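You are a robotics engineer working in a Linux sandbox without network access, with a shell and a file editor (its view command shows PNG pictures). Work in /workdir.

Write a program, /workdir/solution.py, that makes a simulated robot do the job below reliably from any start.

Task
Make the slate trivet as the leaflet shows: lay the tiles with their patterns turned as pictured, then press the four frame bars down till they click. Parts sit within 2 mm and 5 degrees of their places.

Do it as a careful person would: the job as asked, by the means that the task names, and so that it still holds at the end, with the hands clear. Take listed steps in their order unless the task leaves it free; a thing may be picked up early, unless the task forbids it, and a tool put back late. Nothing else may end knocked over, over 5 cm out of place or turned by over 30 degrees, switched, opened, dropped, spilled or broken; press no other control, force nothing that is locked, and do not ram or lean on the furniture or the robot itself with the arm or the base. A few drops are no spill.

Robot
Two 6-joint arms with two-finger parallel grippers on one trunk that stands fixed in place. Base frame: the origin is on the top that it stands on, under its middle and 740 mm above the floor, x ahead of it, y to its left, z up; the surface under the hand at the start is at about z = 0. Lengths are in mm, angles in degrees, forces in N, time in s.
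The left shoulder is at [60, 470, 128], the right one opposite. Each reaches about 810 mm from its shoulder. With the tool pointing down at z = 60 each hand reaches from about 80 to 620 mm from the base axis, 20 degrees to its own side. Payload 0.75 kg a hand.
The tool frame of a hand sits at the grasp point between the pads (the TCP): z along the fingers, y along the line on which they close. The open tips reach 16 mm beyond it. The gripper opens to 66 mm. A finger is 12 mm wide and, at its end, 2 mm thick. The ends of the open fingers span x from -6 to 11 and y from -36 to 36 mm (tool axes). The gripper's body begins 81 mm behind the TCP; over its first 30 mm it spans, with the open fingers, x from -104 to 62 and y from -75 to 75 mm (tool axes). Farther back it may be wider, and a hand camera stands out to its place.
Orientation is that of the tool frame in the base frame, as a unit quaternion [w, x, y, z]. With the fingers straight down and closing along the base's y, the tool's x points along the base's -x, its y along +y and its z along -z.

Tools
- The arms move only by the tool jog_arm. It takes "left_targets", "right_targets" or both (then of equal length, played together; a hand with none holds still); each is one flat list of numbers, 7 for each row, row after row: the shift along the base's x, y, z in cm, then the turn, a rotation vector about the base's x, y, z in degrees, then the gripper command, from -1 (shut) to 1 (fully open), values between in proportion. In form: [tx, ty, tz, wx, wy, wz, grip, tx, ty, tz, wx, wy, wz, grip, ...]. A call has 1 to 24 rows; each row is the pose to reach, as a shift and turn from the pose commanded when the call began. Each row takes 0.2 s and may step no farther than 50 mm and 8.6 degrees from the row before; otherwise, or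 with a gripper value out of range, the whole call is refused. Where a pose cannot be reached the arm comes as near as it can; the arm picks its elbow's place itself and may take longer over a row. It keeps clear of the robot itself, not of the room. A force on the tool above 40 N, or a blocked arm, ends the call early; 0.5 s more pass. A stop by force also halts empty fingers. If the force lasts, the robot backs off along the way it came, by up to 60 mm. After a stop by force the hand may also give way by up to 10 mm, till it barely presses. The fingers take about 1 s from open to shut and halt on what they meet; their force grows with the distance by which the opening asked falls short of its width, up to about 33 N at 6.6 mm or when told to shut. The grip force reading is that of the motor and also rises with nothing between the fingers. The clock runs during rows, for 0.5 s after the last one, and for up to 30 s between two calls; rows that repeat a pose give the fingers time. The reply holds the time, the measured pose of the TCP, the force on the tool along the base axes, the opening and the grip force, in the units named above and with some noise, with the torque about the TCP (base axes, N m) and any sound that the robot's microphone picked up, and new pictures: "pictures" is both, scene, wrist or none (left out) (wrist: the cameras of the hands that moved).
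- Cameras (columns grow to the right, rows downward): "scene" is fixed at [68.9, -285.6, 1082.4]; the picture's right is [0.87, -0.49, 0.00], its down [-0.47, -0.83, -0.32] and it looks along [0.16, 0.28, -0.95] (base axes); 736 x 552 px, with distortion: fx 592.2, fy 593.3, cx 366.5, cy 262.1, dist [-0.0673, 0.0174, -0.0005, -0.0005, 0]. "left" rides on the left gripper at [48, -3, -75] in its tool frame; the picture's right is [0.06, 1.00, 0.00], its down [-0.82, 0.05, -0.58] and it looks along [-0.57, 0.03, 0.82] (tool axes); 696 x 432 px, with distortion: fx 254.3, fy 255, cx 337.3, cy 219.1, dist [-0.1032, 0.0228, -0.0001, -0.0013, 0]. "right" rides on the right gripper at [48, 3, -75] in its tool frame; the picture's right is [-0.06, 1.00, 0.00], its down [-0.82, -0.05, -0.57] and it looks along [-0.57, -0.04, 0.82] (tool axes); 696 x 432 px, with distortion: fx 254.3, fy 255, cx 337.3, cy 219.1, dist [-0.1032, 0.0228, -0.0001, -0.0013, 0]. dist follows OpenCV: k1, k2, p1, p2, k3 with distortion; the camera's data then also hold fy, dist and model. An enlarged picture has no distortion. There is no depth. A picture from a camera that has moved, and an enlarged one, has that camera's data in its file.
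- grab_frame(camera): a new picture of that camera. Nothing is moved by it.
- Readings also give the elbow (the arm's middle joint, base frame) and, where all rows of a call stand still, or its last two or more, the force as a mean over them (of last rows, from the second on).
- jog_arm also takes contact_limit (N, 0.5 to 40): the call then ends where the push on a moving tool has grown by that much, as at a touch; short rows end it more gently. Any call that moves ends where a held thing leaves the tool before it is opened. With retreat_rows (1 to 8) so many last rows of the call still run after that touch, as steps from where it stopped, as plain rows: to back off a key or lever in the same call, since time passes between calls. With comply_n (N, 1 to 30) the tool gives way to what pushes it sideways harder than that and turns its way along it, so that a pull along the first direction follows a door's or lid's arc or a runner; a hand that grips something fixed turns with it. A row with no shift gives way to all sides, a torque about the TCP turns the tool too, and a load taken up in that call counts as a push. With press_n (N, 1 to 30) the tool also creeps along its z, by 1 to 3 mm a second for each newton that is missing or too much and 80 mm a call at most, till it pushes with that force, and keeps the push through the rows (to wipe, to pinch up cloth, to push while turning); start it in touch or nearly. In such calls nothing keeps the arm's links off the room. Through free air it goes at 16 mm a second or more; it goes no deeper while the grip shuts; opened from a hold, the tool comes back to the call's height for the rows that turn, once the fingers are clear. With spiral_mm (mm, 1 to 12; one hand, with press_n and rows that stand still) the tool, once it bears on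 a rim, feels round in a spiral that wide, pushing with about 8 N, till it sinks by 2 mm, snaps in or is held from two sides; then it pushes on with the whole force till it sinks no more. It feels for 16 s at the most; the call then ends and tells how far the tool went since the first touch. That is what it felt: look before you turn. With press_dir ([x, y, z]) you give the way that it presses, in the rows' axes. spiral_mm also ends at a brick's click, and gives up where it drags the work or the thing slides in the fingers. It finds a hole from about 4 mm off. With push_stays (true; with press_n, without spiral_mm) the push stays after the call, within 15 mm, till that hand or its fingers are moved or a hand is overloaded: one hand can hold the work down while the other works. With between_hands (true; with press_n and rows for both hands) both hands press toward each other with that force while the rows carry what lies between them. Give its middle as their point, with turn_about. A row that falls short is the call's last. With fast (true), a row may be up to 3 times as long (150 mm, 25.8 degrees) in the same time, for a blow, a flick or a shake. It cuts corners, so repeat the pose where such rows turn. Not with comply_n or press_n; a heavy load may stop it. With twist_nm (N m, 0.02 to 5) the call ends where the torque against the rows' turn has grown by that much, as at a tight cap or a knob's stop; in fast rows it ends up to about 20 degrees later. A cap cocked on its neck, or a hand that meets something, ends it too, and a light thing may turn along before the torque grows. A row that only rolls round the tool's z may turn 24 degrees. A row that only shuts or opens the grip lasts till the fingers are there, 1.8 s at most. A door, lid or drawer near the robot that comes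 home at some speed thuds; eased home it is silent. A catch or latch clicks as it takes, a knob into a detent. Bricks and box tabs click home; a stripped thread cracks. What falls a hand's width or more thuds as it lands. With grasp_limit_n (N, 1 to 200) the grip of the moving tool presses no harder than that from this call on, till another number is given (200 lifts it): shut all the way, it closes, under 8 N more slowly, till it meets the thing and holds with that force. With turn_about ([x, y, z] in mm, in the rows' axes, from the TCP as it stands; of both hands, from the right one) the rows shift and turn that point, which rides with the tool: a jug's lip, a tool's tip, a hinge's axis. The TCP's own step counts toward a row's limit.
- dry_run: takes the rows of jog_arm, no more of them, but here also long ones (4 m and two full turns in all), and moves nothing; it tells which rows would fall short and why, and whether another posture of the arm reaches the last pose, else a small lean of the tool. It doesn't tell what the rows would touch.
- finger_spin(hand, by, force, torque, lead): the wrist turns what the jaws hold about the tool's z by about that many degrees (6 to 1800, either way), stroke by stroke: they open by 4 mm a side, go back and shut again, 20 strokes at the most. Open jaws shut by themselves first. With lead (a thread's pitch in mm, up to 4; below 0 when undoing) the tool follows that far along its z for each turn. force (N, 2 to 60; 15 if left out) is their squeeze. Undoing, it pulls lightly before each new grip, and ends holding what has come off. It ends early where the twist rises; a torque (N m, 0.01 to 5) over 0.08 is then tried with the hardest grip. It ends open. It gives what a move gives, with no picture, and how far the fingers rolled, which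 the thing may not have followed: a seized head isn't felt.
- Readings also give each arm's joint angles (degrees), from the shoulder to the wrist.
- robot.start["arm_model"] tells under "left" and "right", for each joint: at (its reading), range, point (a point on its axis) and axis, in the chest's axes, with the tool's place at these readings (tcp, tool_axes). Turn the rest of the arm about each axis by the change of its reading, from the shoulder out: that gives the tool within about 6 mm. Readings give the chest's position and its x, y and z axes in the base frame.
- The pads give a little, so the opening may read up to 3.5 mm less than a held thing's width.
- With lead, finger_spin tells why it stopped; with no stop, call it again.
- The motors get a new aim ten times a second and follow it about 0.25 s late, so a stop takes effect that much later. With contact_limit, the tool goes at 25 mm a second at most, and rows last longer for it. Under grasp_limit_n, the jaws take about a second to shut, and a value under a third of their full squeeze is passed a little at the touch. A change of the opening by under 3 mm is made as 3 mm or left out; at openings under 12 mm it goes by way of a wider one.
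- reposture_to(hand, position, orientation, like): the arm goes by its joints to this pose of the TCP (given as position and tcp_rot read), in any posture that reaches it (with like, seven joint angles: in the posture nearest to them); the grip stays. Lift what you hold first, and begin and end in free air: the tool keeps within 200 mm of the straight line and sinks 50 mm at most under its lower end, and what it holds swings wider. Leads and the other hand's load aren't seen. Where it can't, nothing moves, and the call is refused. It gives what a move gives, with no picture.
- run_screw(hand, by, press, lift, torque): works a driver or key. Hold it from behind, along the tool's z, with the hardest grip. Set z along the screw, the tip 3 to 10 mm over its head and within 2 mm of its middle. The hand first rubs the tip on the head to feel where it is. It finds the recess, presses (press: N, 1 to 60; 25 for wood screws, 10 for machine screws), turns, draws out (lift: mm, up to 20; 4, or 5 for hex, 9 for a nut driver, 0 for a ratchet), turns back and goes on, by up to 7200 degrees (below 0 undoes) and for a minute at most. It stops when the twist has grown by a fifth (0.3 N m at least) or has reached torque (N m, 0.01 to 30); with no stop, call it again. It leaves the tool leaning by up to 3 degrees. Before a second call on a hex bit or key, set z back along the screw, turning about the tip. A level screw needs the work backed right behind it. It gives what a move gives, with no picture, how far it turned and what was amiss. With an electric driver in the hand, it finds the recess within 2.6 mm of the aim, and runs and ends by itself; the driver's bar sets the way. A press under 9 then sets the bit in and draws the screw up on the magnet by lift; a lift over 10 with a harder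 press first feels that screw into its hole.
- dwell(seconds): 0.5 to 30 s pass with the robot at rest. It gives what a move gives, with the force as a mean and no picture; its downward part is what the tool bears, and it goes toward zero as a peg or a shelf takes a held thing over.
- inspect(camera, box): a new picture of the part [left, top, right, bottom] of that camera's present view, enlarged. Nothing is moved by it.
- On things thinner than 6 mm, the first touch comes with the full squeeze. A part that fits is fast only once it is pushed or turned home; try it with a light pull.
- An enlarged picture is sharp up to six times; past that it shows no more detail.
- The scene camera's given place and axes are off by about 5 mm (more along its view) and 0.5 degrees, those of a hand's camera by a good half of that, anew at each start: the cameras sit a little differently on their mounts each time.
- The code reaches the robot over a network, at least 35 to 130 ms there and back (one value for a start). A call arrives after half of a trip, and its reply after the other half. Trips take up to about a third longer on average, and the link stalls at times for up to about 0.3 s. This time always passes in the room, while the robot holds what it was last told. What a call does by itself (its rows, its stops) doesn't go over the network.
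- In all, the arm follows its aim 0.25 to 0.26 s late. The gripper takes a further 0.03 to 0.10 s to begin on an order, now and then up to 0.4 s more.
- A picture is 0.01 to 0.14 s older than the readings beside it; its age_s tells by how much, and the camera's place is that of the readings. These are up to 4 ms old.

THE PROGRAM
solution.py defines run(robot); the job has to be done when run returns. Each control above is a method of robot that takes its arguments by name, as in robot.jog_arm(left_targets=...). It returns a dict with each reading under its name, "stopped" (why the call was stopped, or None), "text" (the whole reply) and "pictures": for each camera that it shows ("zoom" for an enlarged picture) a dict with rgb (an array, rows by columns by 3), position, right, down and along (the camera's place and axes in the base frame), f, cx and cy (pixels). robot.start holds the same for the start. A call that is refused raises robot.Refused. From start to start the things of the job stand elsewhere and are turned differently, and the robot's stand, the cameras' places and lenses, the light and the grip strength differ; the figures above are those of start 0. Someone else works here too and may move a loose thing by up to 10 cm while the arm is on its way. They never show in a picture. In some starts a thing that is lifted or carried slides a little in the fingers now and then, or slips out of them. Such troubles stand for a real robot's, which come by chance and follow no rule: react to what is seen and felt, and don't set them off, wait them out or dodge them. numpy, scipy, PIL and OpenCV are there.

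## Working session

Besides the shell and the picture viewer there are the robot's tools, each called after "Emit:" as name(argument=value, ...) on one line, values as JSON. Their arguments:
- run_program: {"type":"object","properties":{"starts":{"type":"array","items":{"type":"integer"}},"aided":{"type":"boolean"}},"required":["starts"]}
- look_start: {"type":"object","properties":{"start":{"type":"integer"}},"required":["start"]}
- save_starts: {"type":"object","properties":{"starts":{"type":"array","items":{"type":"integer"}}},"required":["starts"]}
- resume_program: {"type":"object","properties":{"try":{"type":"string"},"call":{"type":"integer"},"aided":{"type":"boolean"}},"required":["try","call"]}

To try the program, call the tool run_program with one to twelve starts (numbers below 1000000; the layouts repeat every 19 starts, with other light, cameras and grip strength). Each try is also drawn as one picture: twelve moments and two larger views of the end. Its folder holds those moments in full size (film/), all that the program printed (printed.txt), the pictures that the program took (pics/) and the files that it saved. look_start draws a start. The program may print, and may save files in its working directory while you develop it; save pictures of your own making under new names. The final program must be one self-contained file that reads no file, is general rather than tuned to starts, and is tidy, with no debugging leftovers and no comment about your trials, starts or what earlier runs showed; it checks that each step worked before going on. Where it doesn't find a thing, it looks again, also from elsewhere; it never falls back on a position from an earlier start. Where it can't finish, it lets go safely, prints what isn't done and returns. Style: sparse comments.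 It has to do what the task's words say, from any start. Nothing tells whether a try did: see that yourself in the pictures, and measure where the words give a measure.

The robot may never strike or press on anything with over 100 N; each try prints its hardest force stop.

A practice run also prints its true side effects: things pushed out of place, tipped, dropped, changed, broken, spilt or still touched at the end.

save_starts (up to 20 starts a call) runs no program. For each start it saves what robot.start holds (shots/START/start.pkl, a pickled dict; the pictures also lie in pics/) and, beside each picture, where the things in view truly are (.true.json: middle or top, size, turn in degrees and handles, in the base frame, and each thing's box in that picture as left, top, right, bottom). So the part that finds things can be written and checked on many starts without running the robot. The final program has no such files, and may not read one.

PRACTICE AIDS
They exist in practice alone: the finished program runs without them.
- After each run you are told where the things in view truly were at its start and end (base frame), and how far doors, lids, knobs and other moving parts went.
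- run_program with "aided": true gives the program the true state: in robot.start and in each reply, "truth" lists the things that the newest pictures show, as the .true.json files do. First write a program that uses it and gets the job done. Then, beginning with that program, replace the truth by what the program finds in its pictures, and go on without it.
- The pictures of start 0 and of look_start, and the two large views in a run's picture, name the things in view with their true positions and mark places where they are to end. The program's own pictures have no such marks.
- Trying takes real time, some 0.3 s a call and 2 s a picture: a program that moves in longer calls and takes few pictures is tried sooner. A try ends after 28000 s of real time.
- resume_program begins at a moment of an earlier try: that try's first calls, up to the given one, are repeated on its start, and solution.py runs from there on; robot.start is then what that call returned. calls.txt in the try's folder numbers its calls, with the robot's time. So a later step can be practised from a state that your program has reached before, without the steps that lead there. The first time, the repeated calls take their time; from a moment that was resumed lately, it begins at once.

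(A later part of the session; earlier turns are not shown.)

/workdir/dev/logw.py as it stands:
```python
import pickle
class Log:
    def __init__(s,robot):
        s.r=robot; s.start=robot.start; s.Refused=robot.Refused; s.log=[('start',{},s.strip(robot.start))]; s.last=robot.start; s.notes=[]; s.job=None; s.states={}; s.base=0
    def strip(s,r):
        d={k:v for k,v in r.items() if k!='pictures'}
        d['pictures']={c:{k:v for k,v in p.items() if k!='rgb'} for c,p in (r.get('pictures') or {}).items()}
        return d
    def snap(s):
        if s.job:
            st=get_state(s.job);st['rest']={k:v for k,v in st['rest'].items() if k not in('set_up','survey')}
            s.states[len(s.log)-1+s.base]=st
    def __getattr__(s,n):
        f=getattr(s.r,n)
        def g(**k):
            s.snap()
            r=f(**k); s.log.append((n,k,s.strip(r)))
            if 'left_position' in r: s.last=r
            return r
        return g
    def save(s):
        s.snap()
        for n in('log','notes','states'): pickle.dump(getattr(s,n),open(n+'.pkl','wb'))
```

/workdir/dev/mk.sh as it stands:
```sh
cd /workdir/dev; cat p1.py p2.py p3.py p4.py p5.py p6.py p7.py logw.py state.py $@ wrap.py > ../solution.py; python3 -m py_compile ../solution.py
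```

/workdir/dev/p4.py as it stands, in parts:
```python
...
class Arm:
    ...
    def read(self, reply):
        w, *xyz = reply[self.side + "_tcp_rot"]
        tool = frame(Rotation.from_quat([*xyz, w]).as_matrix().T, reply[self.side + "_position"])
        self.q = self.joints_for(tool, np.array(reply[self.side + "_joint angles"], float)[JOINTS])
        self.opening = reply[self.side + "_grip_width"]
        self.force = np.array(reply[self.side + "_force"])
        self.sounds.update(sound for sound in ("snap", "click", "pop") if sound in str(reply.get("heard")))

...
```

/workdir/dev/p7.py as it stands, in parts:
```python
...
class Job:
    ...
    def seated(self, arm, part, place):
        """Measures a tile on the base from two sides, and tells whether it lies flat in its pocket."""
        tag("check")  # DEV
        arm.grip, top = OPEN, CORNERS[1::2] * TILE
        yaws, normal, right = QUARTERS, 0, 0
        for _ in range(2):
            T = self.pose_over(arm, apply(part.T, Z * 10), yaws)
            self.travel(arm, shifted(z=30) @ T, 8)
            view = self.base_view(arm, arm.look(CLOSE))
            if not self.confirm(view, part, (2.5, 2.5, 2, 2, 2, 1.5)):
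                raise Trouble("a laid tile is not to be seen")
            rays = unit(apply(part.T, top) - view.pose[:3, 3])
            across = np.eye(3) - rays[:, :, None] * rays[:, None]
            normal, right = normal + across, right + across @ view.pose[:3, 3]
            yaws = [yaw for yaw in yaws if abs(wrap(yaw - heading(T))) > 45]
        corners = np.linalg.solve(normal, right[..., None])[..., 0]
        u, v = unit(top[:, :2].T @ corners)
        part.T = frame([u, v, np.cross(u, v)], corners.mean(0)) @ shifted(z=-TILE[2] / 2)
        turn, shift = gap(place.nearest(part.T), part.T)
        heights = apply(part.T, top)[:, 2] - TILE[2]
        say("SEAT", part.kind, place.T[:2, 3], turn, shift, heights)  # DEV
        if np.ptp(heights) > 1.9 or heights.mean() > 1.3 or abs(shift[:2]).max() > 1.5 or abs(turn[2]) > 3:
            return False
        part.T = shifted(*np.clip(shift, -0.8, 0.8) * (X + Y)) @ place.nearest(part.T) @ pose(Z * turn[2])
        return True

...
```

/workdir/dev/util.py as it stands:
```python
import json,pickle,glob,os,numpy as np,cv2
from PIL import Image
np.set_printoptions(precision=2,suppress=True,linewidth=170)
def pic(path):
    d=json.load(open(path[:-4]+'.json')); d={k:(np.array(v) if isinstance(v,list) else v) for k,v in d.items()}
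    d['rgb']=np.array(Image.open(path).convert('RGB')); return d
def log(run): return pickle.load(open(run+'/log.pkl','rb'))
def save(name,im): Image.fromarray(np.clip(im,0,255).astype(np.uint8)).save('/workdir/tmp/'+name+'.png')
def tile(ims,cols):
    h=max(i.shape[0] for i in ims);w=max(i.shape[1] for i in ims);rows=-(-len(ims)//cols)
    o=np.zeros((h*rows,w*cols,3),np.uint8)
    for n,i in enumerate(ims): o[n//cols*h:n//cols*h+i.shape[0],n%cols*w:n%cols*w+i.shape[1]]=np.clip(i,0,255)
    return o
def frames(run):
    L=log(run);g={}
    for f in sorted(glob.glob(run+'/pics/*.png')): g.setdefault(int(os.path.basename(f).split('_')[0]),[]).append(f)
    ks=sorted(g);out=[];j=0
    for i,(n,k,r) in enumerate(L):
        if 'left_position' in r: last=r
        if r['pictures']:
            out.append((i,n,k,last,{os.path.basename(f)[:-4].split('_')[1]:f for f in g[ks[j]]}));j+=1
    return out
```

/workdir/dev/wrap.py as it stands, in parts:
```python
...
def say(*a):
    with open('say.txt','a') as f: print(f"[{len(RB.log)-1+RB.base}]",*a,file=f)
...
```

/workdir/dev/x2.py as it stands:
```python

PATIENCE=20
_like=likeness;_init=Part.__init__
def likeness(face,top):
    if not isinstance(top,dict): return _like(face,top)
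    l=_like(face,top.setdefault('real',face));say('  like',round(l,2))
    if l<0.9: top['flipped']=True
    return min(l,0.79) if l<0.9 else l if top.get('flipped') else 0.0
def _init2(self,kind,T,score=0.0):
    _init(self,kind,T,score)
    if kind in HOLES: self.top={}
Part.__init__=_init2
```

```bash
cd /workdir/runs; grep -v "  base\|hold" 027_start70/say.txt | grep -B14 -A6 "GRAIN" | cut -c1-190
```

```text
[575]   part long 0.96 71 [-1.38 -1.04  0.26  1.74  1.26 -2.44] [0.99 0.41 0.13 0.36 0.14 0.26]
[575] PEGS long [ 2.12  1.29  2.64  1.37  1.24 -1.51]
[579]   press 2 [-0.05  0.16  0.06 -0.13  0.53  2.93] [-0.8  3.9 13.1] False
[580]   press 6 [-0.28  0.04  0.06 -0.01  0.47  2.77] [-1.3  3.2 17.4] False
[581]   press 10 [-0.28  0.04  0.18 -0.01  0.48  2.67] [ 0.5  0.7 21.6] False
[582]   press 13 [-0.28  0.04  0.18 -0.01  0.98  1.76] [-0.2  1.2 28. ] True
[586]   part long 0.96 75 [ 0.04  0.45  0.05 -0.15 -0.43 -0.98] [0.92 0.41 0.13 0.36 0.12 0.25]
[586] PEGS long [ 2.06  0.86  1.6   1.14  0.81 -2.43]
[586] TAKE long right 23.1 [-205.01  -47.85  -16.38] 0 grasp [ 31.26  -0.   177.27] [110.5  -0.    1. ] 23.0 to [-150.  -20.   -4.] False
[597]   part long 0.88 36 [ 0.16 -0.06 -0.1  -0.53  1.16 -0.14] [0.88 0.31 0.13 0.48 0.22 0.45]
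[598]   grasp [-0.03  0.06 -0.17  0.51  1.72  1.07] [0.8 0.1 0.1]
[599]   width 15.4 [-0.03  0.06 -0.17  0.62  1.92  1.27] [-1.2 -0.4 -0.8]
[603]   down 0 [ 0.5  -0.09  0.37 -0.32 -0.1   0.49] [0.4 0.9 4. ]
[605] TAKE long right 1.0 [-151.02  -20.08   -4.5 ] 0 grasp [  0.   0. 180.] [83. -0.  0.] 28.0 to [88.45  0.    6.  ] True
[608] GRAIN long 0.91266716
[612]   part long 0.87 34 [-0.31  0.18  0.03 -0.33  0.79  0.28] [0.95 0.28 0.13 0.12 0.22 0.46]
[613]   grasp [-0.03 -0.09 -0.1  -0.1   1.41  0.73] [-0.7 -2.3 -0.2]
[614]   width 15.7 [-0.03 -0.09 -0.1  -0.2   1.61  0.93] [ 0.2 -0.3  0.5]
[628]   over [ 1.86  2.81 16.05] [1.4 1.8 0.9] [-3.23 -0.18 -9.63]
[630]   threaded [ 7.33 -7.93 11.2 ] [1.1 2.7 1.6]
[636]   over [-0.35 -0.12 13.58] [-1.8 -2.   0.1] [-2.92 -0.07 -5.74]
```

```bash
cd /workdir/dev; cat > z1.py <<'EOF'
from lib import *
run='/workdir/runs/027_start75'
L=log(run);S=pickle.load(open(run+'/states.pkl','rb'))
for i in range(112,122):
    n,k,r=L[i]
    if n=='jog_arm':
        t=np.array(k['right_targets']).reshape(-1,7)
        print(i,'q',np.array(r['right_joint angles']),'pos',r['right_position'],'F',r['right_force'],r['stopped'],r['right_grip_width'])
        print(t[[0,len(t)//2,-1]])
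        a=S[i]['arms'][1];print('  aim',a['aim'],'bias',a['bias'],'slack',a['slack'])
        if i in(116,117): print(r['text'][:900])
print(S[115]['arms'][1]['limits'])
EOF
python3 z1.py; grep "^\[9[0-9]\] TAKE\|^\[[789][0-9]\] TAKE" /workdir/runs/027_start75/say.txt
```

```text
112 q [ 54.7  52.2   0.   41.1   5.   83.9 143.2] pos [382.5, 16.1, 49.0] F [-0.7, -1.9, -2.1] None 47.0
[[-0.1  -0.09  0.27 -0.01 -0.41  0.4   0.15]
 [-0.1  -0.09  0.27 -0.01 -0.41  0.4   0.15]
 [-0.06 -0.13 -0.15 -0.29 -0.01  0.16  0.15]]
  aim [ 54.36  52.1   39.83   6.24  83.82 142.65] bias [-0.39 -0.09 -1.24  1.31 -0.01 -0.52] slack [0. 0. 0. 0. 0. 0.]
113 q [ 54.7  52.2   0.   40.6   5.3  84.2 143.1] pos [382.5, 17.0, 51.8] F [3.2, 3.0, -0.2] None 47.0
[[0.12 0.06 0.46 0.48 0.02 0.04 0.15]
 [0.15 0.11 0.72 0.75 0.02 0.06 0.15]
 [0.05 0.1  0.4  0.43 0.08 0.01 0.15]]
  aim [ 54.26  52.07  39.17   6.56  84.23 142.59] bias [-0.39 -0.11 -1.44  1.19  0.08 -0.49] slack [ 0.02  0.6   0.35 -0.15 -0.2  -0.15]
114 q [ 54.7  52.3   0.   41.    5.2  83.3 143.1] pos [383.5, 17.9, 48.5] F [0.4, 0.8, 4.3] None 47.0
[[-0.01 -0.07 -0.5  -0.28  0.07  0.06  0.15]
 [ 0.   -0.11 -1.43 -0.66  0.17  0.11  0.15]
 [ 0.01 -0.11 -1.6  -0.67  0.14  0.11  0.15]]
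  aim [ 54.29  52.86  40.66   6.31  82.58 142.32] bias [-0.39 -0.11 -1.44  1.19  0.08 -0.49] slack [-0.12  0.6  -0.35 -0.15  0.2   0.13]
115 q [ 54.8  54.1   0.   37.6   5.2  85.4 143.1] pos [384.6, 20.5, 47.7] F [-7.8, -10.7, 3.4] None 47.0
[[ 0.33  0.16  0.34  0.24 -0.16 -0.18  0.15]
 [ 0.6   0.4   0.27  0.24 -0.15 -0.34  0.15]
 [ 0.6   0.4   0.27  0.24 -0.15 -0.34  0.15]]
  aim [ 54.04  55.16  35.72   6.3   84.92 142.68] bias [-0.39 -0.11 -1.44  1.19  0.08 -0.49] slack [-0.12 -0.6   0.35 -0.15 -0.2   0.15]
116 q [ 54.7  53.8   0.   38.3   5.3  84.8 143. ] pos [384.6, 20.5, 47.5] F [-2.5, -1.1, 5.4] None 47.0
[[ 0.28 -0.22  0.35  0.31 -0.32 -0.4   0.15]
 [ 0.9  -0.59  0.96  0.77 -0.85 -1.08  0.15]
 [ 0.9  -0.59  0.96  0.77 -0.85 -1.08  0.15]]
  aim [ 53.09  53.46  37.22   6.07  83.98 142.71] bias [-0.39 -0.11 -1.44  1.19  0.08 -0.49] slack [-0.12 -0.59 -0.34 -0.15 -0.2   0.15]
time_s: 207.9
left_position: [272.6, 435.7, 235.2]
left_tcp_rot: [0.024, 0.002, 1.0, 0.002]
left_force: [0.1, 0.6, -0.4]
left_mean force: [-0.02, -0.34, 0.18]
left_wrist_torque: [0.01, -0.05, 0.01]
left_grip_width: 66.0
left_grasp_force: 0.1
left_joint angles: [9.7, -29.0, 0.0, 116.0, -0.6, 90.3, 9.4]
left_elbow: [-31.9, 485.9, 418.9]
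right_position: [384.6, 20.5, 47.5]
right_tcp_rot: [-0.05, 0.698, 0.714, 0.02]
right_force: [-2.5, -1.1, 5.4]
right_mean force: [-3.71, -0.99, 5.12]
right_wrist_torque: [-0.07, 0.08, 0.03]
right_grip_width: 47.0
right_grasp_force: 29.7
right_joint angles: [54.7, 53.8, 0.0, 38.3, 5.3, 84.8, 143.0]
right_elbow: [219.8, -244.2, 257.0]
right joints allow a turn about the tool's z of: [30.0, -310.0]
chest position: [-0.1, -0.1, 127.9]
chest axes: [[1.0, 0.0, 0.0001], [0.0, 1.0, 0.0], [-0.0001, 0.0, 1.0]]
117 q [ 52.3  53.8   0.   37.3   4.9  84.4 143.2] pos [409.3, 9.3, 53.1] F [-0.2, -0.7, -0.9] None 47.0
[[ 0.37 -0.13  0.15  0.2  -0.24 -0.34  0.15]
 [ 1.1  -0.39  0.46  0.59 -0.74 -1.02  0.15]
 [ 1.1  -0.39  0.46  0.59 -0.74 -1.02  0.15]]
  aim [ 52.1   53.47  36.36   5.84  83.92 142.73] bias [-0.39 -0.11 -1.44  1.19  0.08 -0.49] slack [0. 0. 0. 0. 0. 0.]
time_s: 209.5
left_position: [272.7, 435.7, 235.2]
left_tcp_rot: [0.024, 0.002, 1.0, 0.002]
left_force: [0.3, -0.7, 0.4]
left_mean force: [-0.05, -0.25, 0.09]
left_wrist_torque: [0.0, 0.0, 0.02]
left_grip_width: 66.0
left_grasp_force: 0.0
left_joint angles: [9.7, -29.0, 0.0, 116.0, -0.6, 90.3, 9.4]
left_elbow: [-31.9, 485.9, 418.9]
right_position: [409.3, 9.3, 53.1]
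right_tcp_rot: [-0.047, 0.713, 0.698, 0.033]
right_force: [-0.2, -0.7, -0.9]
right_mean force: [0.37, 0.3, -0.8]
right_wrist_torque: [-0.04, 0.05, -0.02]
right_grip_width: 47.0
right_grasp_force: 29.3
right_joint angles: [52.3, 53.8, 0.0, 37.3, 4.9, 84.4, 143.2]
right_elbow: [230.3, -251.0, 256.9]
right joints allow a turn about the tool's z of: [30.0, -310.0]
chest position: [-0.1, -0.1, 127.9]
chest axes: [[1.0, 0.0, 0.0], [0.0, 1.0, 0.0], [0.0, 0.0, 1.0]]
118 q [ 52.3  53.8   0.   37.3   4.9  84.4 143.2] pos [409.3, 9.4, 53.2] F [-0.1, 0.7, -1.7] None 47.0
[[ 0.04 -0.06  0.02 -0.04  0.17 -0.05  0.15]
 [ 0.08 -0.12  0.04 -0.08  0.34 -0.1   0.15]
 [ 0.08 -0.12  0.04 -0.08  0.34 -0.1   0.15]]
  aim [ 51.89  53.68  35.86   6.06  84.48 142.69] bias [-0.39 -0.14 -1.35  1.19  0.03 -0.5 ] slack [0. 0. 0. 0. 0. 0.]
119 q [54.2 34.   0.  70.1  1.3 71.2 35.4] pos [363.0, -41.9, 70.9] F [2.0, 4.5, -0.8] None 47.0
[[  0.03   0.01   1.18   0.14  -0.14  -0.09   0.15]
 [ -2.19  -2.6    2.23  -1.44  -9.38  54.21   0.15]
 [ -4.61  -5.14   2.17  -4.02 -15.89 109.05   0.15]]
  aim [54.44 33.45 68.6   0.63 71.89 35.42] bias [-0.39 -0.14 -1.35  1.19  0.03 -0.5 ] slack [0. 0. 0. 0. 0. 0.]
120 q [ 57.9  18.6   0.   95.   -4.4  63.5 -83.3] pos [303.7, -106.4, 74.4] F [1.3, 3.4, -2.2] None 46.8
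[[ -0.29  -0.29  -0.01  -0.51  -0.76   6.11   0.15]
 [ -3.31  -3.38  -0.15  -6.48  -7.2   67.62   0.15]
 [ -5.97  -6.52  -0.29 -12.58 -10.61 123.66   0.15]]
  aim [ 58.22  17.2   95.89  -5.38  61.27 -82.72] bias [-0.39 -0.14 -1.35  1.19  0.03 -0.5 ] slack [0. 0. 0. 0. 0. 0.]
121 q [  59.1   14.7    0.   102.3   -7.    60.5 -118.1] pos [288.8, -128.4, 68.8] F [0.2, 1.3, -0.7] None 46.8
[[-0.28 -0.36 -0.01 -0.89 -0.44  6.23  0.15]
 [-1.61 -2.19 -0.07 -5.54 -2.42 37.42  0.15]
 [-1.52 -2.14 -1.23 -5.74 -1.99 37.06  0.15]]
  aim [  59.01   14.    103.35   -7.03   57.57 -118.23] bias [-0.14 -0.67  1.07  0.04 -2.88 -0.12] slack [0. 0. 0. 0. 0. 0.]
[[-175.  175.]
 [-104.   70.]
 [   2.  178.]
 [-175.  175.]
 [-105.  126.]
 [-175.  175.]]
[88] TAKE sun right 2.8 [  38.81 -251.55   -8.23] 3 grasp [-15.69   0.   179.32] [0.  0.  0.5] 59.0 to [  0. -26.   5.] True
```

```bash
cd /workdir/dev; cat > z2.py <<'EOF'
import glob,re,numpy as np
np.set_printoptions(precision=2,suppress=True,linewidth=170)
rows=[]
for f in sorted(glob.glob('/workdir/runs/02[017]_*/say.txt')):
    bars=False
    for l in open(f):
        if 'PEGS' in l: bars=True
        if 'SEAT' in l:
            g=[np.array(x.split(),float) for x in re.findall(r'\[([^\]]*)\]',l)[1:]]
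            rows.append((f.split('/')[3],l.split()[0],l.split()[2],bars,*g))
print(len(rows))
for bars in (False,True):
    R=[r for r in rows if r[3]==bars]
    h=np.array([r[7] for r in R]);p=np.ptp(h,axis=1);mx=h.max(1)
    H,_,_=np.histogram2d(p,mx,[[0,1,1.5,1.9,2.3,2.7,3.2,4,99],[-9,0,0.5,1,1.5,2,2.5,3,4,99]])
    print(bars,len(R));print(H.astype(int))
for r in rows:
    if r[3] and (np.ptp(r[7])>1.9 or r[7].mean()>1.3 or abs(r[6][:2]).max()>1.5) and r[0]!='027_start75': print(*r)
EOF
python3 z2.py
```

```text
1181
False 803
[[147 282  95  13   0   0   0   1   0]
 [ 20  37  24  17   5   0   1   2   0]
 [  5   7   6   8   4   0   0   0   0]
 [  0   1   2   6   1   1   1   0   0]
 [  0   0   0   0   1   0   0   0   0]
 [  2   0   3   2   1   1   7   5   1]
 [  0   0   0   0   1   0   4  38   5]
 [  0   0   0   0   2   0   1  18  25]]
True 378
[[ 45 126  56   7   0   0   0   0   0]
 [  5  13  36   7   3   0   0   0   0]
 [  2   2  11   9   0   0   0   0   0]
 [  1   2   7  14   3   0   0   0   1]
 [  0   1   1   3   0   0   0   0   0]
 [  0   0   0   3   4   1   0   1   0]
 [  0   0   0   1   3   1   0   0   0]
 [  0   0   0   0   1   0   3   5   0]]
020_start27 [837] corner True [-52. -78.] [ 0.74 -1.56  0.4 ] [-0.29 -0.44  0.11] [-0.85 -0.24  0.45  1.07]
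020_start27 [882] rust True [52. 26.] [ 2.3  -0.61  0.28] [ 0.11 -0.04 -0.12] [-1.34  0.58 -0.83  1.1 ]
020_start28 [810] gray True [  0. -78.] [ 3.61 -1.03 -0.9 ] [ 0.09  0.26 -0.13] [-2.07  0.95 -1.24  1.79]
020_start28 [846] corner True [-52. -78.] [ 2.26 -1.93 -0.09] [ 0.66  0.67 -0.25] [-2.01 -0.12 -0.4   1.5 ]
020_start28 [869] gray True [  0. -78.] [ 4.21 -1.75 -0.5 ] [ 0.18 -0.15  0.52] [-1.98  1.55 -0.53  3.  ]
020_start29 [789] corner True [-52.  78.] [-1.14 -1.34  0.09] [ 0.58 -0.54  0.26] [-0.78  0.34  0.18  1.29]
020_start29 [800] corner True [-52.  78.] [-1.37 -1.15  0.13] [-0.49  0.31  0.23] [-0.83  0.14  0.32  1.28]
020_start35 [803] corner True [-52. -78.] [-4.13 -0.62 -1.39] [ 0.07 -1.97  1.22] [ 2.65 -0.8   3.21 -0.24]
020_start35 [831] corner True [ 52. -78.] [ 0.81  1.73 -0.65] [-0.41  0.21  0.33] [-0.74  0.71 -0.07  1.39]
020_start36 [708] corner True [ 52. -78.] [ 1.98  0.34 -0.03] [ 0.4   0.04 -0.43] [-1.41 -1.13  0.25  0.54]
021_start39 [1439] corner True [-52. -78.] [ 1.41 -1.99  0.07] [ 0.11 -0.15  0.53] [-0.9   0.28  0.77  1.95]
021_start39 [1450] corner True [-52. -78.] [ 0.31 -2.05 -0.14] [-0.33 -0.52  0.54] [-0.45 -0.19  1.27  1.53]
021_start39 [1476] corner True [-52.  78.] [-0.63 -1.84  0.19] [ 0.56 -0.64 -0.15] [-1.19  0.35 -0.66  0.88]
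021_start39 [1487] corner True [-52.  78.] [-1.76 -0.95 -0.11] [-0.37  0.24  0.12] [-1.02 -0.22  0.45  1.25]
021_start39 [1498] corner True [-52.  78.] [-0.89 -1.47  0.08] [-0.08  0.34  0.18] [-0.81  0.42 -0.07  1.16]
021_start39 [1510] corner True [-52.  78.] [-0.57 -1.72  0.23] [-0.44 -0.29  0.3 ] [-0.66  0.78 -0.18  1.26]
021_start40 [1501] corner True [ 52. -78.] [ 1.79  0.63 -0.02] [ 0.39  0.75 -0.54] [-1.56 -1.03 -0.06  0.47]
021_start44 [1785] corner True [52. 78.] [-1.13  1.25  0.46] [-0.46 -0.33 -0.07] [-1.07 -0.13 -0.02  0.92]
021_start45 [1607] corner True [ 52. -78.] [2.05 1.82 0.04] [-0.46  0.55  0.54] [-1.08  0.44  0.64  2.16]
021_start45 [1620] corner True [ 52. -78.] [0.21 2.13 0.17] [ 0.28 -0.4  -0.11] [-1.1   0.69 -0.92  0.87]
021_start45 [1635] corner True [ 52. -78.] [0.48 1.94 0.04] [ 0.24 -0.15  0.23] [-0.79  0.84 -0.38  1.24]
021_start45 [1683] corner True [52. 78.] [-1.34  1.36  0.05] [-0.64 -0.6  -0.44] [-1.58 -0.46 -0.44  0.69]
027_start62 [755] gray True [ 0. 78.] [ 1.    1.68 -0.14] [-0.41 -0.25  0.72] [ 1.    1.84 -0.4   0.43]
027_start62 [790] corner True [52. 78.] [-2.82  0.18  0.34] [ 0.09 -0.23 -0.64] [-1.9   0.46 -1.74  0.62]
027_start63 [804] corner True [-52. -78.] [ 2.19 -1.6  -0.08] [ 0.16  0.72 -0.1 ] [-1.7   0.14 -0.35  1.48]
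027_start63 [834] gray True [  0. -78.] [ 4.85 -0.72 -0.03] [0.6  0.41 0.67] [-1.67  2.38 -1.07  2.98]
027_start63 [855] gray True [  0. -78.] [ 4.21 -2.71 -0.09] [0.1  0.04 0.37] [-2.54  0.98 -0.28  3.25]
027_start64 [837] corner True [ 52. -78.] [1.09 1.63 0.06] [-0.61  0.62  0.02] [-1.12  0.24 -0.21  1.16]
027_start65 [753] rust True [-52.  26.] [-2.51 -0.46  0.24] [ 0.41 -0.31  0.05] [ 0.91 -1.19  1.29 -0.81]
027_start66 [714] corner True [-52. -78.] [ 1.64 -2.19 -0.15] [ 0.66  0.7  -0.53] [-2.14 -0.76 -0.31  1.07]
027_start66 [733] gray True [  0. -78.] [ 3.52 -2.8  -0.56] [-0.19  0.29 -0.13] [-2.78  0.17 -0.46  2.5 ]
027_start68 [760] rust True [52. 26.] [ 1.83 -0.64 -0.1 ] [0.34 0.31 0.05] [-0.99  0.54 -0.45  1.08]
027_start71 [694] rust True [52. 26.] [-1.51  1.74 -0.26] [ 0.09 -0.17  0.02] [ 1.37  0.11 -0.08 -1.34]
027_start71 [707] rust True [52. 26.] [-2.75 -0.98  0.04] [0.6  0.43 0.44] [ 1.18 -1.13  1.99 -0.31]
027_start71 [778] corner True [-52.  78.] [-1.02 -1.87  0.16] [-0.34 -0.52 -0.01] [-1.23  0.33 -0.37  1.19]
027_start71 [789] corner True [-52.  78.] [-1.58 -1.68  0.18] [-0.43  0.33  0.46] [-0.9   0.5   0.42  1.82]
027_start73 [792] rust True [52. 26.] [ 2.02 -0.71 -0.14] [ 0.17  0.41 -0.32] [-1.47  0.22 -0.88  0.82]
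027_start73 [805] rust True [52. 26.] [ 2.05 -0.4  -0.14] [ 0.48 -0.31  0.62] [-0.41  1.3  -0.08  1.64]
027_start74 [764] corner True [-52.  78.] [-1.45 -1.15  0.16] [ 0.14 -0.59  0.34] [-0.75  0.21  0.47  1.43]
027_start74 [776] corner True [-52.  78.] [-1.49 -1.8   0.09] [-0.29  0.39  0.56] [-0.82  0.68  0.43  1.94]
027_start74 [788] corner True [-52.  78.] [-1.34 -2.2   0.16] [-0.29 -0.    0.6 ] [-0.89  0.95  0.24  2.08]
027_start74 [800] corner True [-52.  78.] [-1.08 -1.19  0.13] [-0.44  0.38  0.14] [-0.81  0.18  0.1   1.09]
027_start74 [833] gray True [ 0. 78.] [1.2  1.16 0.11] [-0.37  0.03  0.16] [ 0.14  1.14 -0.83  0.17]
027_start74 [858] corner True [-52.  78.] [-1.75 -1.9   0.11] [-0.51  0.35  1.51] [-0.03  1.56  1.44  3.03]
```

```bash
cd /workdir/dev; cat >> z2.py <<'EOF'
print('-----')
P=[r for r in rows if not r[3] and np.ptp(r[7])>1.9]
a=np.array([(abs(r[6][:2]).max(),r[7].mean(),np.ptp(r[7])) for r in P])
print(len(a));print(a[np.argsort(a[:,0])][:50].T)
EOF
python3 z2.py | sed -n '/-----/,$p'
```

```text
-----
129
[[ 0.12  0.21  0.24  0.27  0.27  0.3   0.31  0.33  0.33  0.33  0.33  0.34  0.36  0.38  0.38  0.41  0.41  0.42  0.42  0.44  0.44  0.45  0.45  0.45  0.45  0.45  0.46
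   0.47  0.47  0.48  0.48  0.48  0.49  0.5   0.51  0.52  0.53  0.53  0.54  0.55  0.57  0.58  0.61  0.62  0.64  0.66  0.66  0.69  0.77  0.77]
 [ 0.08  1.75  0.59  2.43 -0.09  1.82  1.13  1.86 -2.19  0.35  0.16  1.09  2.44 -0.28 -0.52  1.92  0.    1.59  2.57  1.94  2.46 -0.26  1.7   0.19 -2.01  1.62  1.79
   1.64  2.27  1.77  1.99  2.34  1.87  1.94 -0.03  1.02  0.27  0.94  1.48 -0.66  0.62  2.6   1.12 -0.54 -0.83 -0.54  1.34 -0.08  1.46  1.39]
 [ 1.91  6.03  2.58  5.66  2.26  7.34  4.3   5.13  2.7   2.9   2.13  2.07  6.06  2.14  2.78  4.25  3.33  4.45  6.5   5.87  5.62  2.9   4.42  2.09  2.76  4.29  4.89
   4.54  5.61  4.93  5.08  5.43  4.65  5.6   1.94  2.71  1.96  5.41  3.14  2.83  1.99  6.93  3.06  4.11  1.91  2.86  2.9   2.7   3.07  2.78]]
```

```bash
cd /workdir/dev; cp p7.py p7_v7.py; cat ed.py; python3 - <<'EOF'
s=open('p7.py').read()
old="""        if np.ptp(heights) > 1.9 or heights.mean() > 1.3 or abs(shift[:2]).max() > 1.5 or abs(turn[2]) > 3:
            return False
"""
new="""        framed = any(other.part for other in self.places[12:])  # a bar's edges beside a tile mimic a tilt
        tilted = np.ptp(heights) > 1.9 and not (framed and heights.mean() < 0.9)
        if tilted or heights.mean() > 1.3 or abs(shift[:2]).max() > 1.5 or abs(turn[2]) > 3:
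            return False
"""
assert old in s
open('p7.py','w').write(s.replace(old,new))
EOF
cat lk.py; sh mk.sh x2.py
```

```text
def sub(f,a,b,n=1):
    f='/workdir/dev/'+f;s=open(f).read(); assert a in s,(f,a); open(f,'w').write(s.replace(a,b,n))
def between(f,a,b,new):
    f='/workdir/dev/'+f;s=open(f).read(); i=s.index(a); k=s.index(b,i+1) if b else len(s); open(f,'w').write(s[:i]+new+s[k:])
import re,sys,glob,collections
for f in sorted(glob.glob(sys.argv[1]+'*/say.txt')):
    out=collections.defaultdict(list);last=None
    for l in open(f):
        m=re.search(r'TAKE (\w+) (\w+)',l)
        if m: last=m.group(1),m.group(2)
        m=re.search(r'like ([-\d.]+)',l)
        if m: out[last[0]].append(float(m.group(1)))
    print(f)
    for k,v in out.items(): print('  ',k,sorted(collections.Counter(v[::2]).items()))
```

Emit:
run_program(starts=[38,39,41,50,51,33], aided=false)

```text
start 38: the program ran to its end; ended at 3720 s after 1552 calls; force stops 0; side effects: none; picture: runs/028_start38/film.png
truly, at the start (base frame, mm): corner tile middle [373.0, 180.0, 17.0], turned 2.0 degrees; rust tile middle [283.0, 257.0, 17.0], turned -176.0 degrees; rust tile middle [293.0, -262.0, 17.0], turned -88.0 degrees; corner tile middle [396.0, -187.0, 17.0], turned 114.0 degrees; gray tile middle [474.0, 236.0, 17.0], turned 91.0 degrees; half sun tile middle [442.0, -292.0, 17.0], turned -59.0 degrees; half sun tile middle [209.0, 52.0, 17.0], turned -37.0 degrees; gray tile middle [356.0, -272.0, 17.0], turned -90.0 degrees; corner tile middle [467.0, -371.0, 15.0], turned 74.0 degrees; rust tile middle [464.0, 169.0, 17.0], turned 79.0 degrees; rust tile middle [516.0, -288.0, 11.0], turned -1.0 degrees; corner tile middle [373.0, 262.0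, 17.0], turned -86.0 degrees; long frame bar middle [212.0, 289.0, 18.0], turned -94.0 degrees; long frame bar middle [223.0, -140.0, 18.0], turned -90.0 degrees; short frame bar middle [487.0, 363.0, 18.0], turned -116.0 degrees; short frame bar middle [333.0, -419.0, 13.0], turned 32.0 degrees
truly, at the end (base frame, mm): corner tile middle [331.0, 77.0, 27.0], turned -90.0 degrees; rust tile middle [330.0, 27.0, 27.0], turned 179.0 degrees; rust tile middle [330.0, -24.0, 27.0], turned -90.0 degrees; corner tile middle [432.0, -76.0, 27.0], turned 90.0 degrees; gray tile middle [381.0, 77.0, 27.0], turned 180.0 degrees; half sun tile middle [381.0, -25.0, 27.0], turned 89.0 degrees; half sun tile middle [382.0, 26.0, 27.0], turned -90.0 degrees; gray tile middle [381.0, -77.0, 27.0], turned -90.0 degrees; corner tile middle [330.0, -76.0, 27.0], turned 0.0 degrees; rust tile middle [432.0, 25.0, 27.0], turned 90.0 degrees; rust tile middle [433.0, -26.0, 27.0], turned 0.0 degrees; corner tile middle [433.0, 77.0, 27.0], turned 180.0 degrees; long frame bar middle [246.0, 203.0, 18.0], turned 93.0 degrees; long frame bar middle [210.0, -159.0, 18.0], turned -89.0 degrees; short frame bar middle [382.0, 113.0, 28.0], turned 90.0 degrees; short frame bar middle [381.0, -113.0, 28.0], turned 90.0 degrees
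Setback: the left arm was stopped: stopped in row 20 (left hand): the held thing left the tool; the commanded pose is now the measured one.
Setback: the left arm was stopped: stopped in row 8 (left hand): the held thing left the tool; the commanded pose is now the measured one.
Setback: the part was not gripped.
Setback: the left arm was stopped: stopped in row 6 (left hand): the held thing left the tool; the commanded pose is now the measured one.
Setback: the right arm was stopped: stopped in row 6 (right hand): the held thing left the tool; the commanded pose is now the measured one.
Not done: the long bar at [-88.45   0.  ] is not known to be home.
Not done: the long bar at [88.45  0.  ] is not known to be home.

start 39: the program ran to its end; ended at 3330 s after 1430 calls; force stops 0; side effects: none; picture: runs/028_start39/film.png
truly, at the start (base frame, mm): corner tile middle [273.0, 180.0, 17.0], turned 2.0 degrees; rust tile middle [184.0, 319.0, 17.0], turned -153.0 degrees; rust tile middle [193.0, -262.0, 17.0], turned -88.0 degrees; corner tile middle [229.0, -400.0, 5.0], turned -95.0 degrees; gray tile middle [353.0, 262.0, 17.0], turned -87.0 degrees; half sun tile middle [393.0, -302.0, 17.0], turned 109.0 degrees; half sun tile middle [181.0, 191.0, 17.0], turned 88.0 degrees; gray tile middle [193.0, -180.0, 17.0], turned -93.0 degrees; corner tile middle [283.0, -252.0, 17.0], turned 105.0 degrees; rust tile middle [380.0, 190.0, 17.0], turned 23.0 degrees; rust tile middle [312.0, -398.0, 5.0], turned 28.0 degrees; corner tile middle [273.0, 262.0, 17.0], turned -86.0 degrees; long frame bar middle [118.0, 197.0, 18.0], turned 95.0 degrees; long frame bar middle [123.0, -140.0, 18.0], turned -90.0 degrees; short frame bar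 middle [353.0, 387.0, 13.0], turned 106.0 degrees; short frame bar middle [310.0, -201.0, 18.0], turned -90.0 degrees
truly, at the end (base frame, mm): corner tile middle [232.0, 78.0, 27.0], turned -90.0 degrees; rust tile middle [232.0, 27.0, 27.0], turned 180.0 degrees; rust tile middle [232.0, -25.0, 27.0], turned -90.0 degrees; corner tile middle [231.0, -76.0, 27.0], turned 0.0 degrees; gray tile middle [282.0, 78.0, 27.0], turned 0.0 degrees; half sun tile middle [283.0, 27.0, 27.0], turned -90.0 degrees; half sun tile middle [283.0, -25.0, 27.0], turned 90.0 degrees; gray tile middle [283.0, -76.0, 27.0], turned -90.0 degrees; corner tile middle [334.0, -76.0, 27.0], turned 90.0 degrees; rust tile middle [334.0, 27.0, 27.0], turned 0.0 degrees; rust tile middle [334.0, -25.0, 27.0], turned 0.0 degrees; corner tile middle [334.0, 78.0, 27.0], turned -179.0 degrees; long frame bar middle [195.0, 1.0, 28.0], turned -90.0 degrees; long frame bar middle [370.0, 1.0, 28.0], turned -90.0 degrees; short frame bar middle [283.0, 114.0, 28.0], turned 90.0 degrees; short frame bar middle [283.0, -112.0, 28.0], turned -90.0 degrees
Setback: the left arm was stopped: stopped in row 7 (left hand): the held thing left the tool; the commanded pose is now the measured one.
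Setback: the left arm was stopped: stopped in row 11 (left hand): the held thing left the tool; the commanded pose is now the measured one.
Setback: there is no clear way.
Setback: the left arm was stopped: stopped in row 5 (left hand): the held thing left the tool; the commanded pose is now the measured one.

start 41: the program ran to its end; ended at 3556 s after 1469 calls; force stops 0; side effects: none; picture: runs/028_start41/film.png
truly, at the start (base frame, mm): corner tile middle [323.0, 130.0, 17.0], turned 2.0 degrees; rust tile middle [243.0, 212.0, 17.0], turned -93.0 degrees; rust tile middle [458.0, -315.0, 13.0], turned -161.0 degrees; corner tile middle [339.0, -232.0, 17.0], turned 2.0 degrees; gray tile middle [403.0, 212.0, 17.0], turned -87.0 degrees; half sun tile middle [242.0, -217.0, 17.0], turned 36.0 degrees; half sun tile middle [243.0, 130.0, 17.0], turned -89.0 degrees; gray tile middle [270.0, -465.0, 5.0], turned -99.0 degrees; rust tile middle [431.0, 145.0, 17.0], turned 77.0 degrees; rust tile middle [428.0, -241.0, 17.0], turned 12.0 degrees; corner tile middle [323.0, 212.0, 17.0], turned -86.0 degrees; long frame bar middle [173.0, 90.0, 18.0], turned -90.0 degrees; long frame bar middle [151.0, -200.0, 18.0], turned -91.0 degrees; short frame bar middle [392.0, 289.0, 18.0], turned 75.0 degrees; short frame bar middle [262.0, -385.0, 18.0], turned 88.0 degrees; trivet base middle [331.0, -50.0, 23.0], turned -90.0 degrees
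truly, at the end (base frame, mm): corner tile middle [280.0, 27.0, 27.0], turned -90.0 degrees; rust tile middle [280.0, -23.0, 27.0], turned -90.0 degrees; rust tile middle [279.0, -75.0, 27.0], turned -180.0 degrees; corner tile middle [279.0, -126.0, 27.0], turned 0.0 degrees; gray tile middle [331.0, 28.0, 27.0], turned -90.0 degrees; half sun tile middle [331.0, -75.0, 27.0], turned 90.0 degrees; half sun tile middle [331.0, -24.0, 27.0], turned -90.0 degrees; gray tile middle [330.0, -126.0, 27.0], turned -90.0 degrees; corner tile middle [382.0, -127.0, 27.0], turned 89.0 degrees; rust tile middle [383.0, -23.0, 27.0], turned 0.0 degrees; rust tile middle [382.0, -75.0, 27.0], turned 0.0 degrees; corner tile middle [383.0, 27.0, 27.0], turned 180.0 degrees; long frame bar middle [244.0, -49.0, 28.0], turned -90.0 degrees; long frame bar middle [418.0, -49.0, 28.0], turned 90.0 degrees; short frame bar middle [331.0, 64.0, 28.0], turned -90.0 degrees; short frame bar middle [330.0, -162.0, 28.0], turned -90.0 degrees
Setback: there is no clear way.
Not done: the long bar at [88.45  0.  ] is not known to be home.

start 50: the program ran to its end; ended at 2766 s after 1233 calls; force stops 0; side effects: none; picture: runs/028_start50/film.png
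truly, at the start (base frame, mm): corner tile middle [323.0, 230.0, 17.0], turned 2.0 degrees; rust tile middle [235.0, 352.0, 17.0], turned 58.0 degrees; rust tile middle [291.0, -228.0, 17.0], turned 153.0 degrees; corner tile middle [262.0, -356.0, 5.0], turned 153.0 degrees; gray tile middle [407.0, 343.0, 17.0], turned 49.0 degrees; half sun tile middle [339.0, -122.0, 17.0], turned -115.0 degrees; half sun tile middle [243.0, 230.0, 17.0], turned -89.0 degrees; gray tile middle [243.0, -130.0, 17.0], turned -93.0 degrees; corner tile middle [341.0, -347.0, 11.0], turned -46.0 degrees; rust tile middle [403.0, 230.0, 17.0], turned -88.0 degrees; rust tile middle [438.0, -137.0, 17.0], turned -144.0 degrees; corner tile middle [323.0, 312.0, 17.0], turned -86.0 degrees; long frame bar middle [173.0, 190.0, 18.0], turned -90.0 degrees; long frame bar middle [114.0, -115.0, 8.0], turned -84.0 degrees; short frame bar middle [407.0, 438.0, 8.0], turned 77.0 degrees; short frame bar middle [325.0, -285.0, 18.0], turned -90.0 degrees
truly, at the end (base frame, mm): corner tile middle [281.0, 127.0, 27.0], turned -90.0 degrees; rust tile middle [281.0, 77.0, 27.0], turned 90.0 degrees; rust tile middle [281.0, 25.0, 27.0], turned -180.0 degrees; corner tile middle [384.0, -26.0, 27.0], turned 90.0 degrees; gray tile middle [332.0, 128.0, 27.0], turned 90.0 degrees; half sun tile middle [332.0, 25.0, 27.0], turned 90.0 degrees; half sun tile middle [333.0, 76.0, 27.0], turned -90.0 degrees; gray tile middle [332.0, -26.0, 27.0], turned -90.0 degrees; corner tile middle [281.0, -26.0, 27.0], turned 0.0 degrees; rust tile middle [383.0, 77.0, 27.0], turned -90.0 degrees; rust tile middle [384.0, 25.0, 27.0], turned -180.0 degrees; corner tile middle [383.0, 128.0, 27.0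], turned -179.0 degrees; long frame bar middle [245.0, 51.0, 28.0], turned -90.0 degrees; long frame bar middle [420.0, 51.0, 28.0], turned -90.0 degrees; short frame bar middle [332.0, 164.0, 28.0], turned 90.0 degrees; short frame bar middle [332.0, -62.0, 28.0], turned -90.0 degrees

start 51: the program ran to its end; ended at 3927 s after 1640 calls; force stops 0; side effects: none; picture: runs/028_start51/film.png
truly, at the start (base frame, mm): corner tile middle [135.0, -20.0, 17.0], turned -160.0 degrees; rust tile middle [73.0, 224.0, 11.0], turned -172.0 degrees; rust tile middle [205.0, -227.0, 17.0], turned 171.0 degrees; corner tile middle [283.0, -352.0, 5.0], turned 155.0 degrees; gray tile middle [389.0, 311.0, 17.0], turned -130.0 degrees; half sun tile middle [410.0, -280.0, 13.0], turned 10.0 degrees; half sun tile middle [288.0, 243.0, 17.0], turned -103.0 degrees; gray tile middle [228.0, -124.0, 17.0], turned 106.0 degrees; corner tile middle [278.0, -227.0, 17.0], turned -74.0 degrees; rust tile middle [390.0, 219.0, 17.0], turned 124.0 degrees; rust tile middle [360.0, -207.0, 17.0], turned 41.0 degrees; corner tile middle [170.0, 258.0, 17.0], turned 176.0 degrees; long frame bar middle [112.0, 323.0, 18.0], turned 0.0 degrees; long frame bar middle [76.0, 4.0, 6.0], turned -90.0 degrees; short frame bar middle [303.0, 433.0, 16.0], turned 140.0 degrees; short frame bar middle [275.0, -285.0, 18.0], turned -90.0 degrees
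truly, at the end (base frame, mm): corner tile middle [230.0, 127.0, 27.0], turned -90.0 degrees; rust tile middle [231.0, 75.0, 27.0], turned -180.0 degrees; rust tile middle [231.0, 24.0, 27.0], turned -180.0 degrees; corner tile middle [334.0, -27.0, 27.0], turned 91.0 degrees; gray tile middle [282.0, 127.0, 27.0], turned -180.0 degrees; half sun tile middle [282.0, 25.0, 27.0], turned 90.0 degrees; half sun tile middle [282.0, 75.0, 27.0], turned -90.0 degrees; gray tile middle [281.0, -27.0, 27.0], turned 90.0 degrees; corner tile middle [231.0, -27.0, 27.0], turned 0.0 degrees; rust tile middle [333.0, 76.0, 27.0], turned 90.0 degrees; rust tile middle [333.0, 24.0, 27.0], turned 90.0 degrees; corner tile middle [333.0, 127.0, 27.0], turned -180.0 degrees; long frame bar middle [194.0, 50.0, 28.0], turned 90.0 degrees; long frame bar middle [76.0, 4.0, 6.0], turned -90.0 degrees; short frame bar middle [134.0, 302.0, 18.0], turned -175.0 degrees; short frame bar middle [282.0, -63.0, 28.0], turned -90.0 degrees
Setback: the right arm was stopped: stopped in row 10 (right hand): the held thing left the tool; the commanded pose is now the measured one.
Setback: the right arm was stopped: stopped in row 5 (right hand): the held thing left the tool; the commanded pose is now the measured one.
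Setback: the right arm was stopped: stopped in row 7 (right hand): the held thing left the tool; the commanded pose is now the measured one.
Setback: the right arm was stopped: stopped in row 6 (right hand): the held thing left the tool; the commanded pose is now the measured one.
Setback: the left arm was stopped: stopped in row 11 (left hand): the held thing left the tool; the commanded pose is now the measured one.
Setback: the left arm was stopped: stopped in row 6 (left hand): the held thing left the tool; the commanded pose is now the measured one.
Setback: the left arm was stopped: stopped in row 7 (left hand): the held thing left the tool; the commanded pose is now the measured one.
Setback: the right arm was stopped: stopped in row 9 (right hand): the held thing left the tool; the commanded pose is now the measured one.
Setback: the left arm was stopped: stopped in row 13 (left hand): the held thing left the tool; the commanded pose is now the measured one.
Setback: no short piece can be reached.
Setback: no short piece can be reached.
Setback: the right arm was stopped: stopped in row 13 (right hand): the held thing left the tool; the commanded pose is now the measured one.
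Setback: no long piece can be reached.
Setback: no long piece can be reached.
Setback: no long piece can be reached.
Setback: no long piece can be reached.
Setback: no long piece can be reached.
Not done: the short bar at [  0.  114.4] is not known to be home.
Not done: the long bar at [88.45  0.  ] is not known to be home.

start 33: the program ran to its end; ended at 3386 s after 1400 calls; force stops 0; side effects: none; picture: runs/028_start33/film.png
truly, at the start (base frame, mm): rust tile middle [194.0, 322.0, 17.0], turned 133.0 degrees; rust tile middle [207.0, -409.0, 5.0], turned -83.0 degrees; corner tile middle [273.0, -180.0, 17.0], turned -92.0 degrees; gray tile middle [391.0, 251.0, 17.0], turned -164.0 degrees; half sun tile middle [410.0, -330.0, 12.0], turned -4.0 degrees; half sun tile middle [193.0, 180.0, 17.0], turned -89.0 degrees; gray tile middle [193.0, -180.0, 17.0], turned -93.0 degrees; corner tile middle [270.0, -284.0, 17.0], turned 9.0 degrees; rust tile middle [353.0, 180.0, 17.0], turned -88.0 degrees; rust tile middle [353.0, -180.0, 17.0], turned -91.0 degrees; corner tile middle [275.0, 190.0, 17.0], turned -5.0 degrees; long frame bar middle [123.0, 140.0, 18.0], turned -90.0 degrees; long frame bar middle [80.0, -207.0, 15.0], turned -109.0 degrees; short frame bar middle [292.0, 381.0, 16.0], turned -143.0 degrees; short frame bar middle [348.0, -328.0, 18.0], turned -1.0 degrees; trivet base middle [281.0, 0.0, 23.0], turned -90.0 degrees
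truly, at the end (base frame, mm): corner tile middle [333.0, 76.0, 27.0], turned -180.0 degrees; rust tile middle [333.0, 24.0, 27.0], turned 90.0 degrees; rust tile middle [231.0, -27.0, 27.0], turned -90.0 degrees; corner tile middle [333.0, -78.0, 27.0], turned 90.0 degrees; gray tile middle [283.0, 76.0, 27.0], turned 180.0 degrees; half sun tile middle [282.0, -26.0, 27.0], turned 90.0 degrees; half sun tile middle [282.0, 24.0, 27.0], turned -90.0 degrees; gray tile middle [282.0, -78.0, 27.0], turned -90.0 degrees; corner tile middle [231.0, -77.0, 27.0], turned 0.0 degrees; rust tile middle [231.0, 25.0, 27.0], turned -90.0 degrees; rust tile middle [334.0, -27.0, 27.0], turned -90.0 degrees; corner tile middle [231.0, 76.0, 27.0], turned -90.0 degrees; long frame bar middle [195.0, -1.0, 28.0], turned -90.0 degrees; long frame bar middle [369.0, -1.0, 28.0], turned -90.0 degrees; short frame bar middle [282.0, 112.0, 28.0], turned -90.0 degrees; short frame bar middle [282.0, -114.0, 28.0], turned -90.0 degrees
Setback: the right arm was stopped: stopped in row 8 (right hand): the held thing left the tool; the commanded pose is now the measured one.
Setback: the left arm was stopped: stopped in row 17 (left hand): the held thing left the tool; the commanded pose is now the measured one.
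Setback: the right arm was stopped: stopped in row 6 (right hand): the held thing left the tool; the commanded pose is now the measured one.
Setback: there is no clear way.
```

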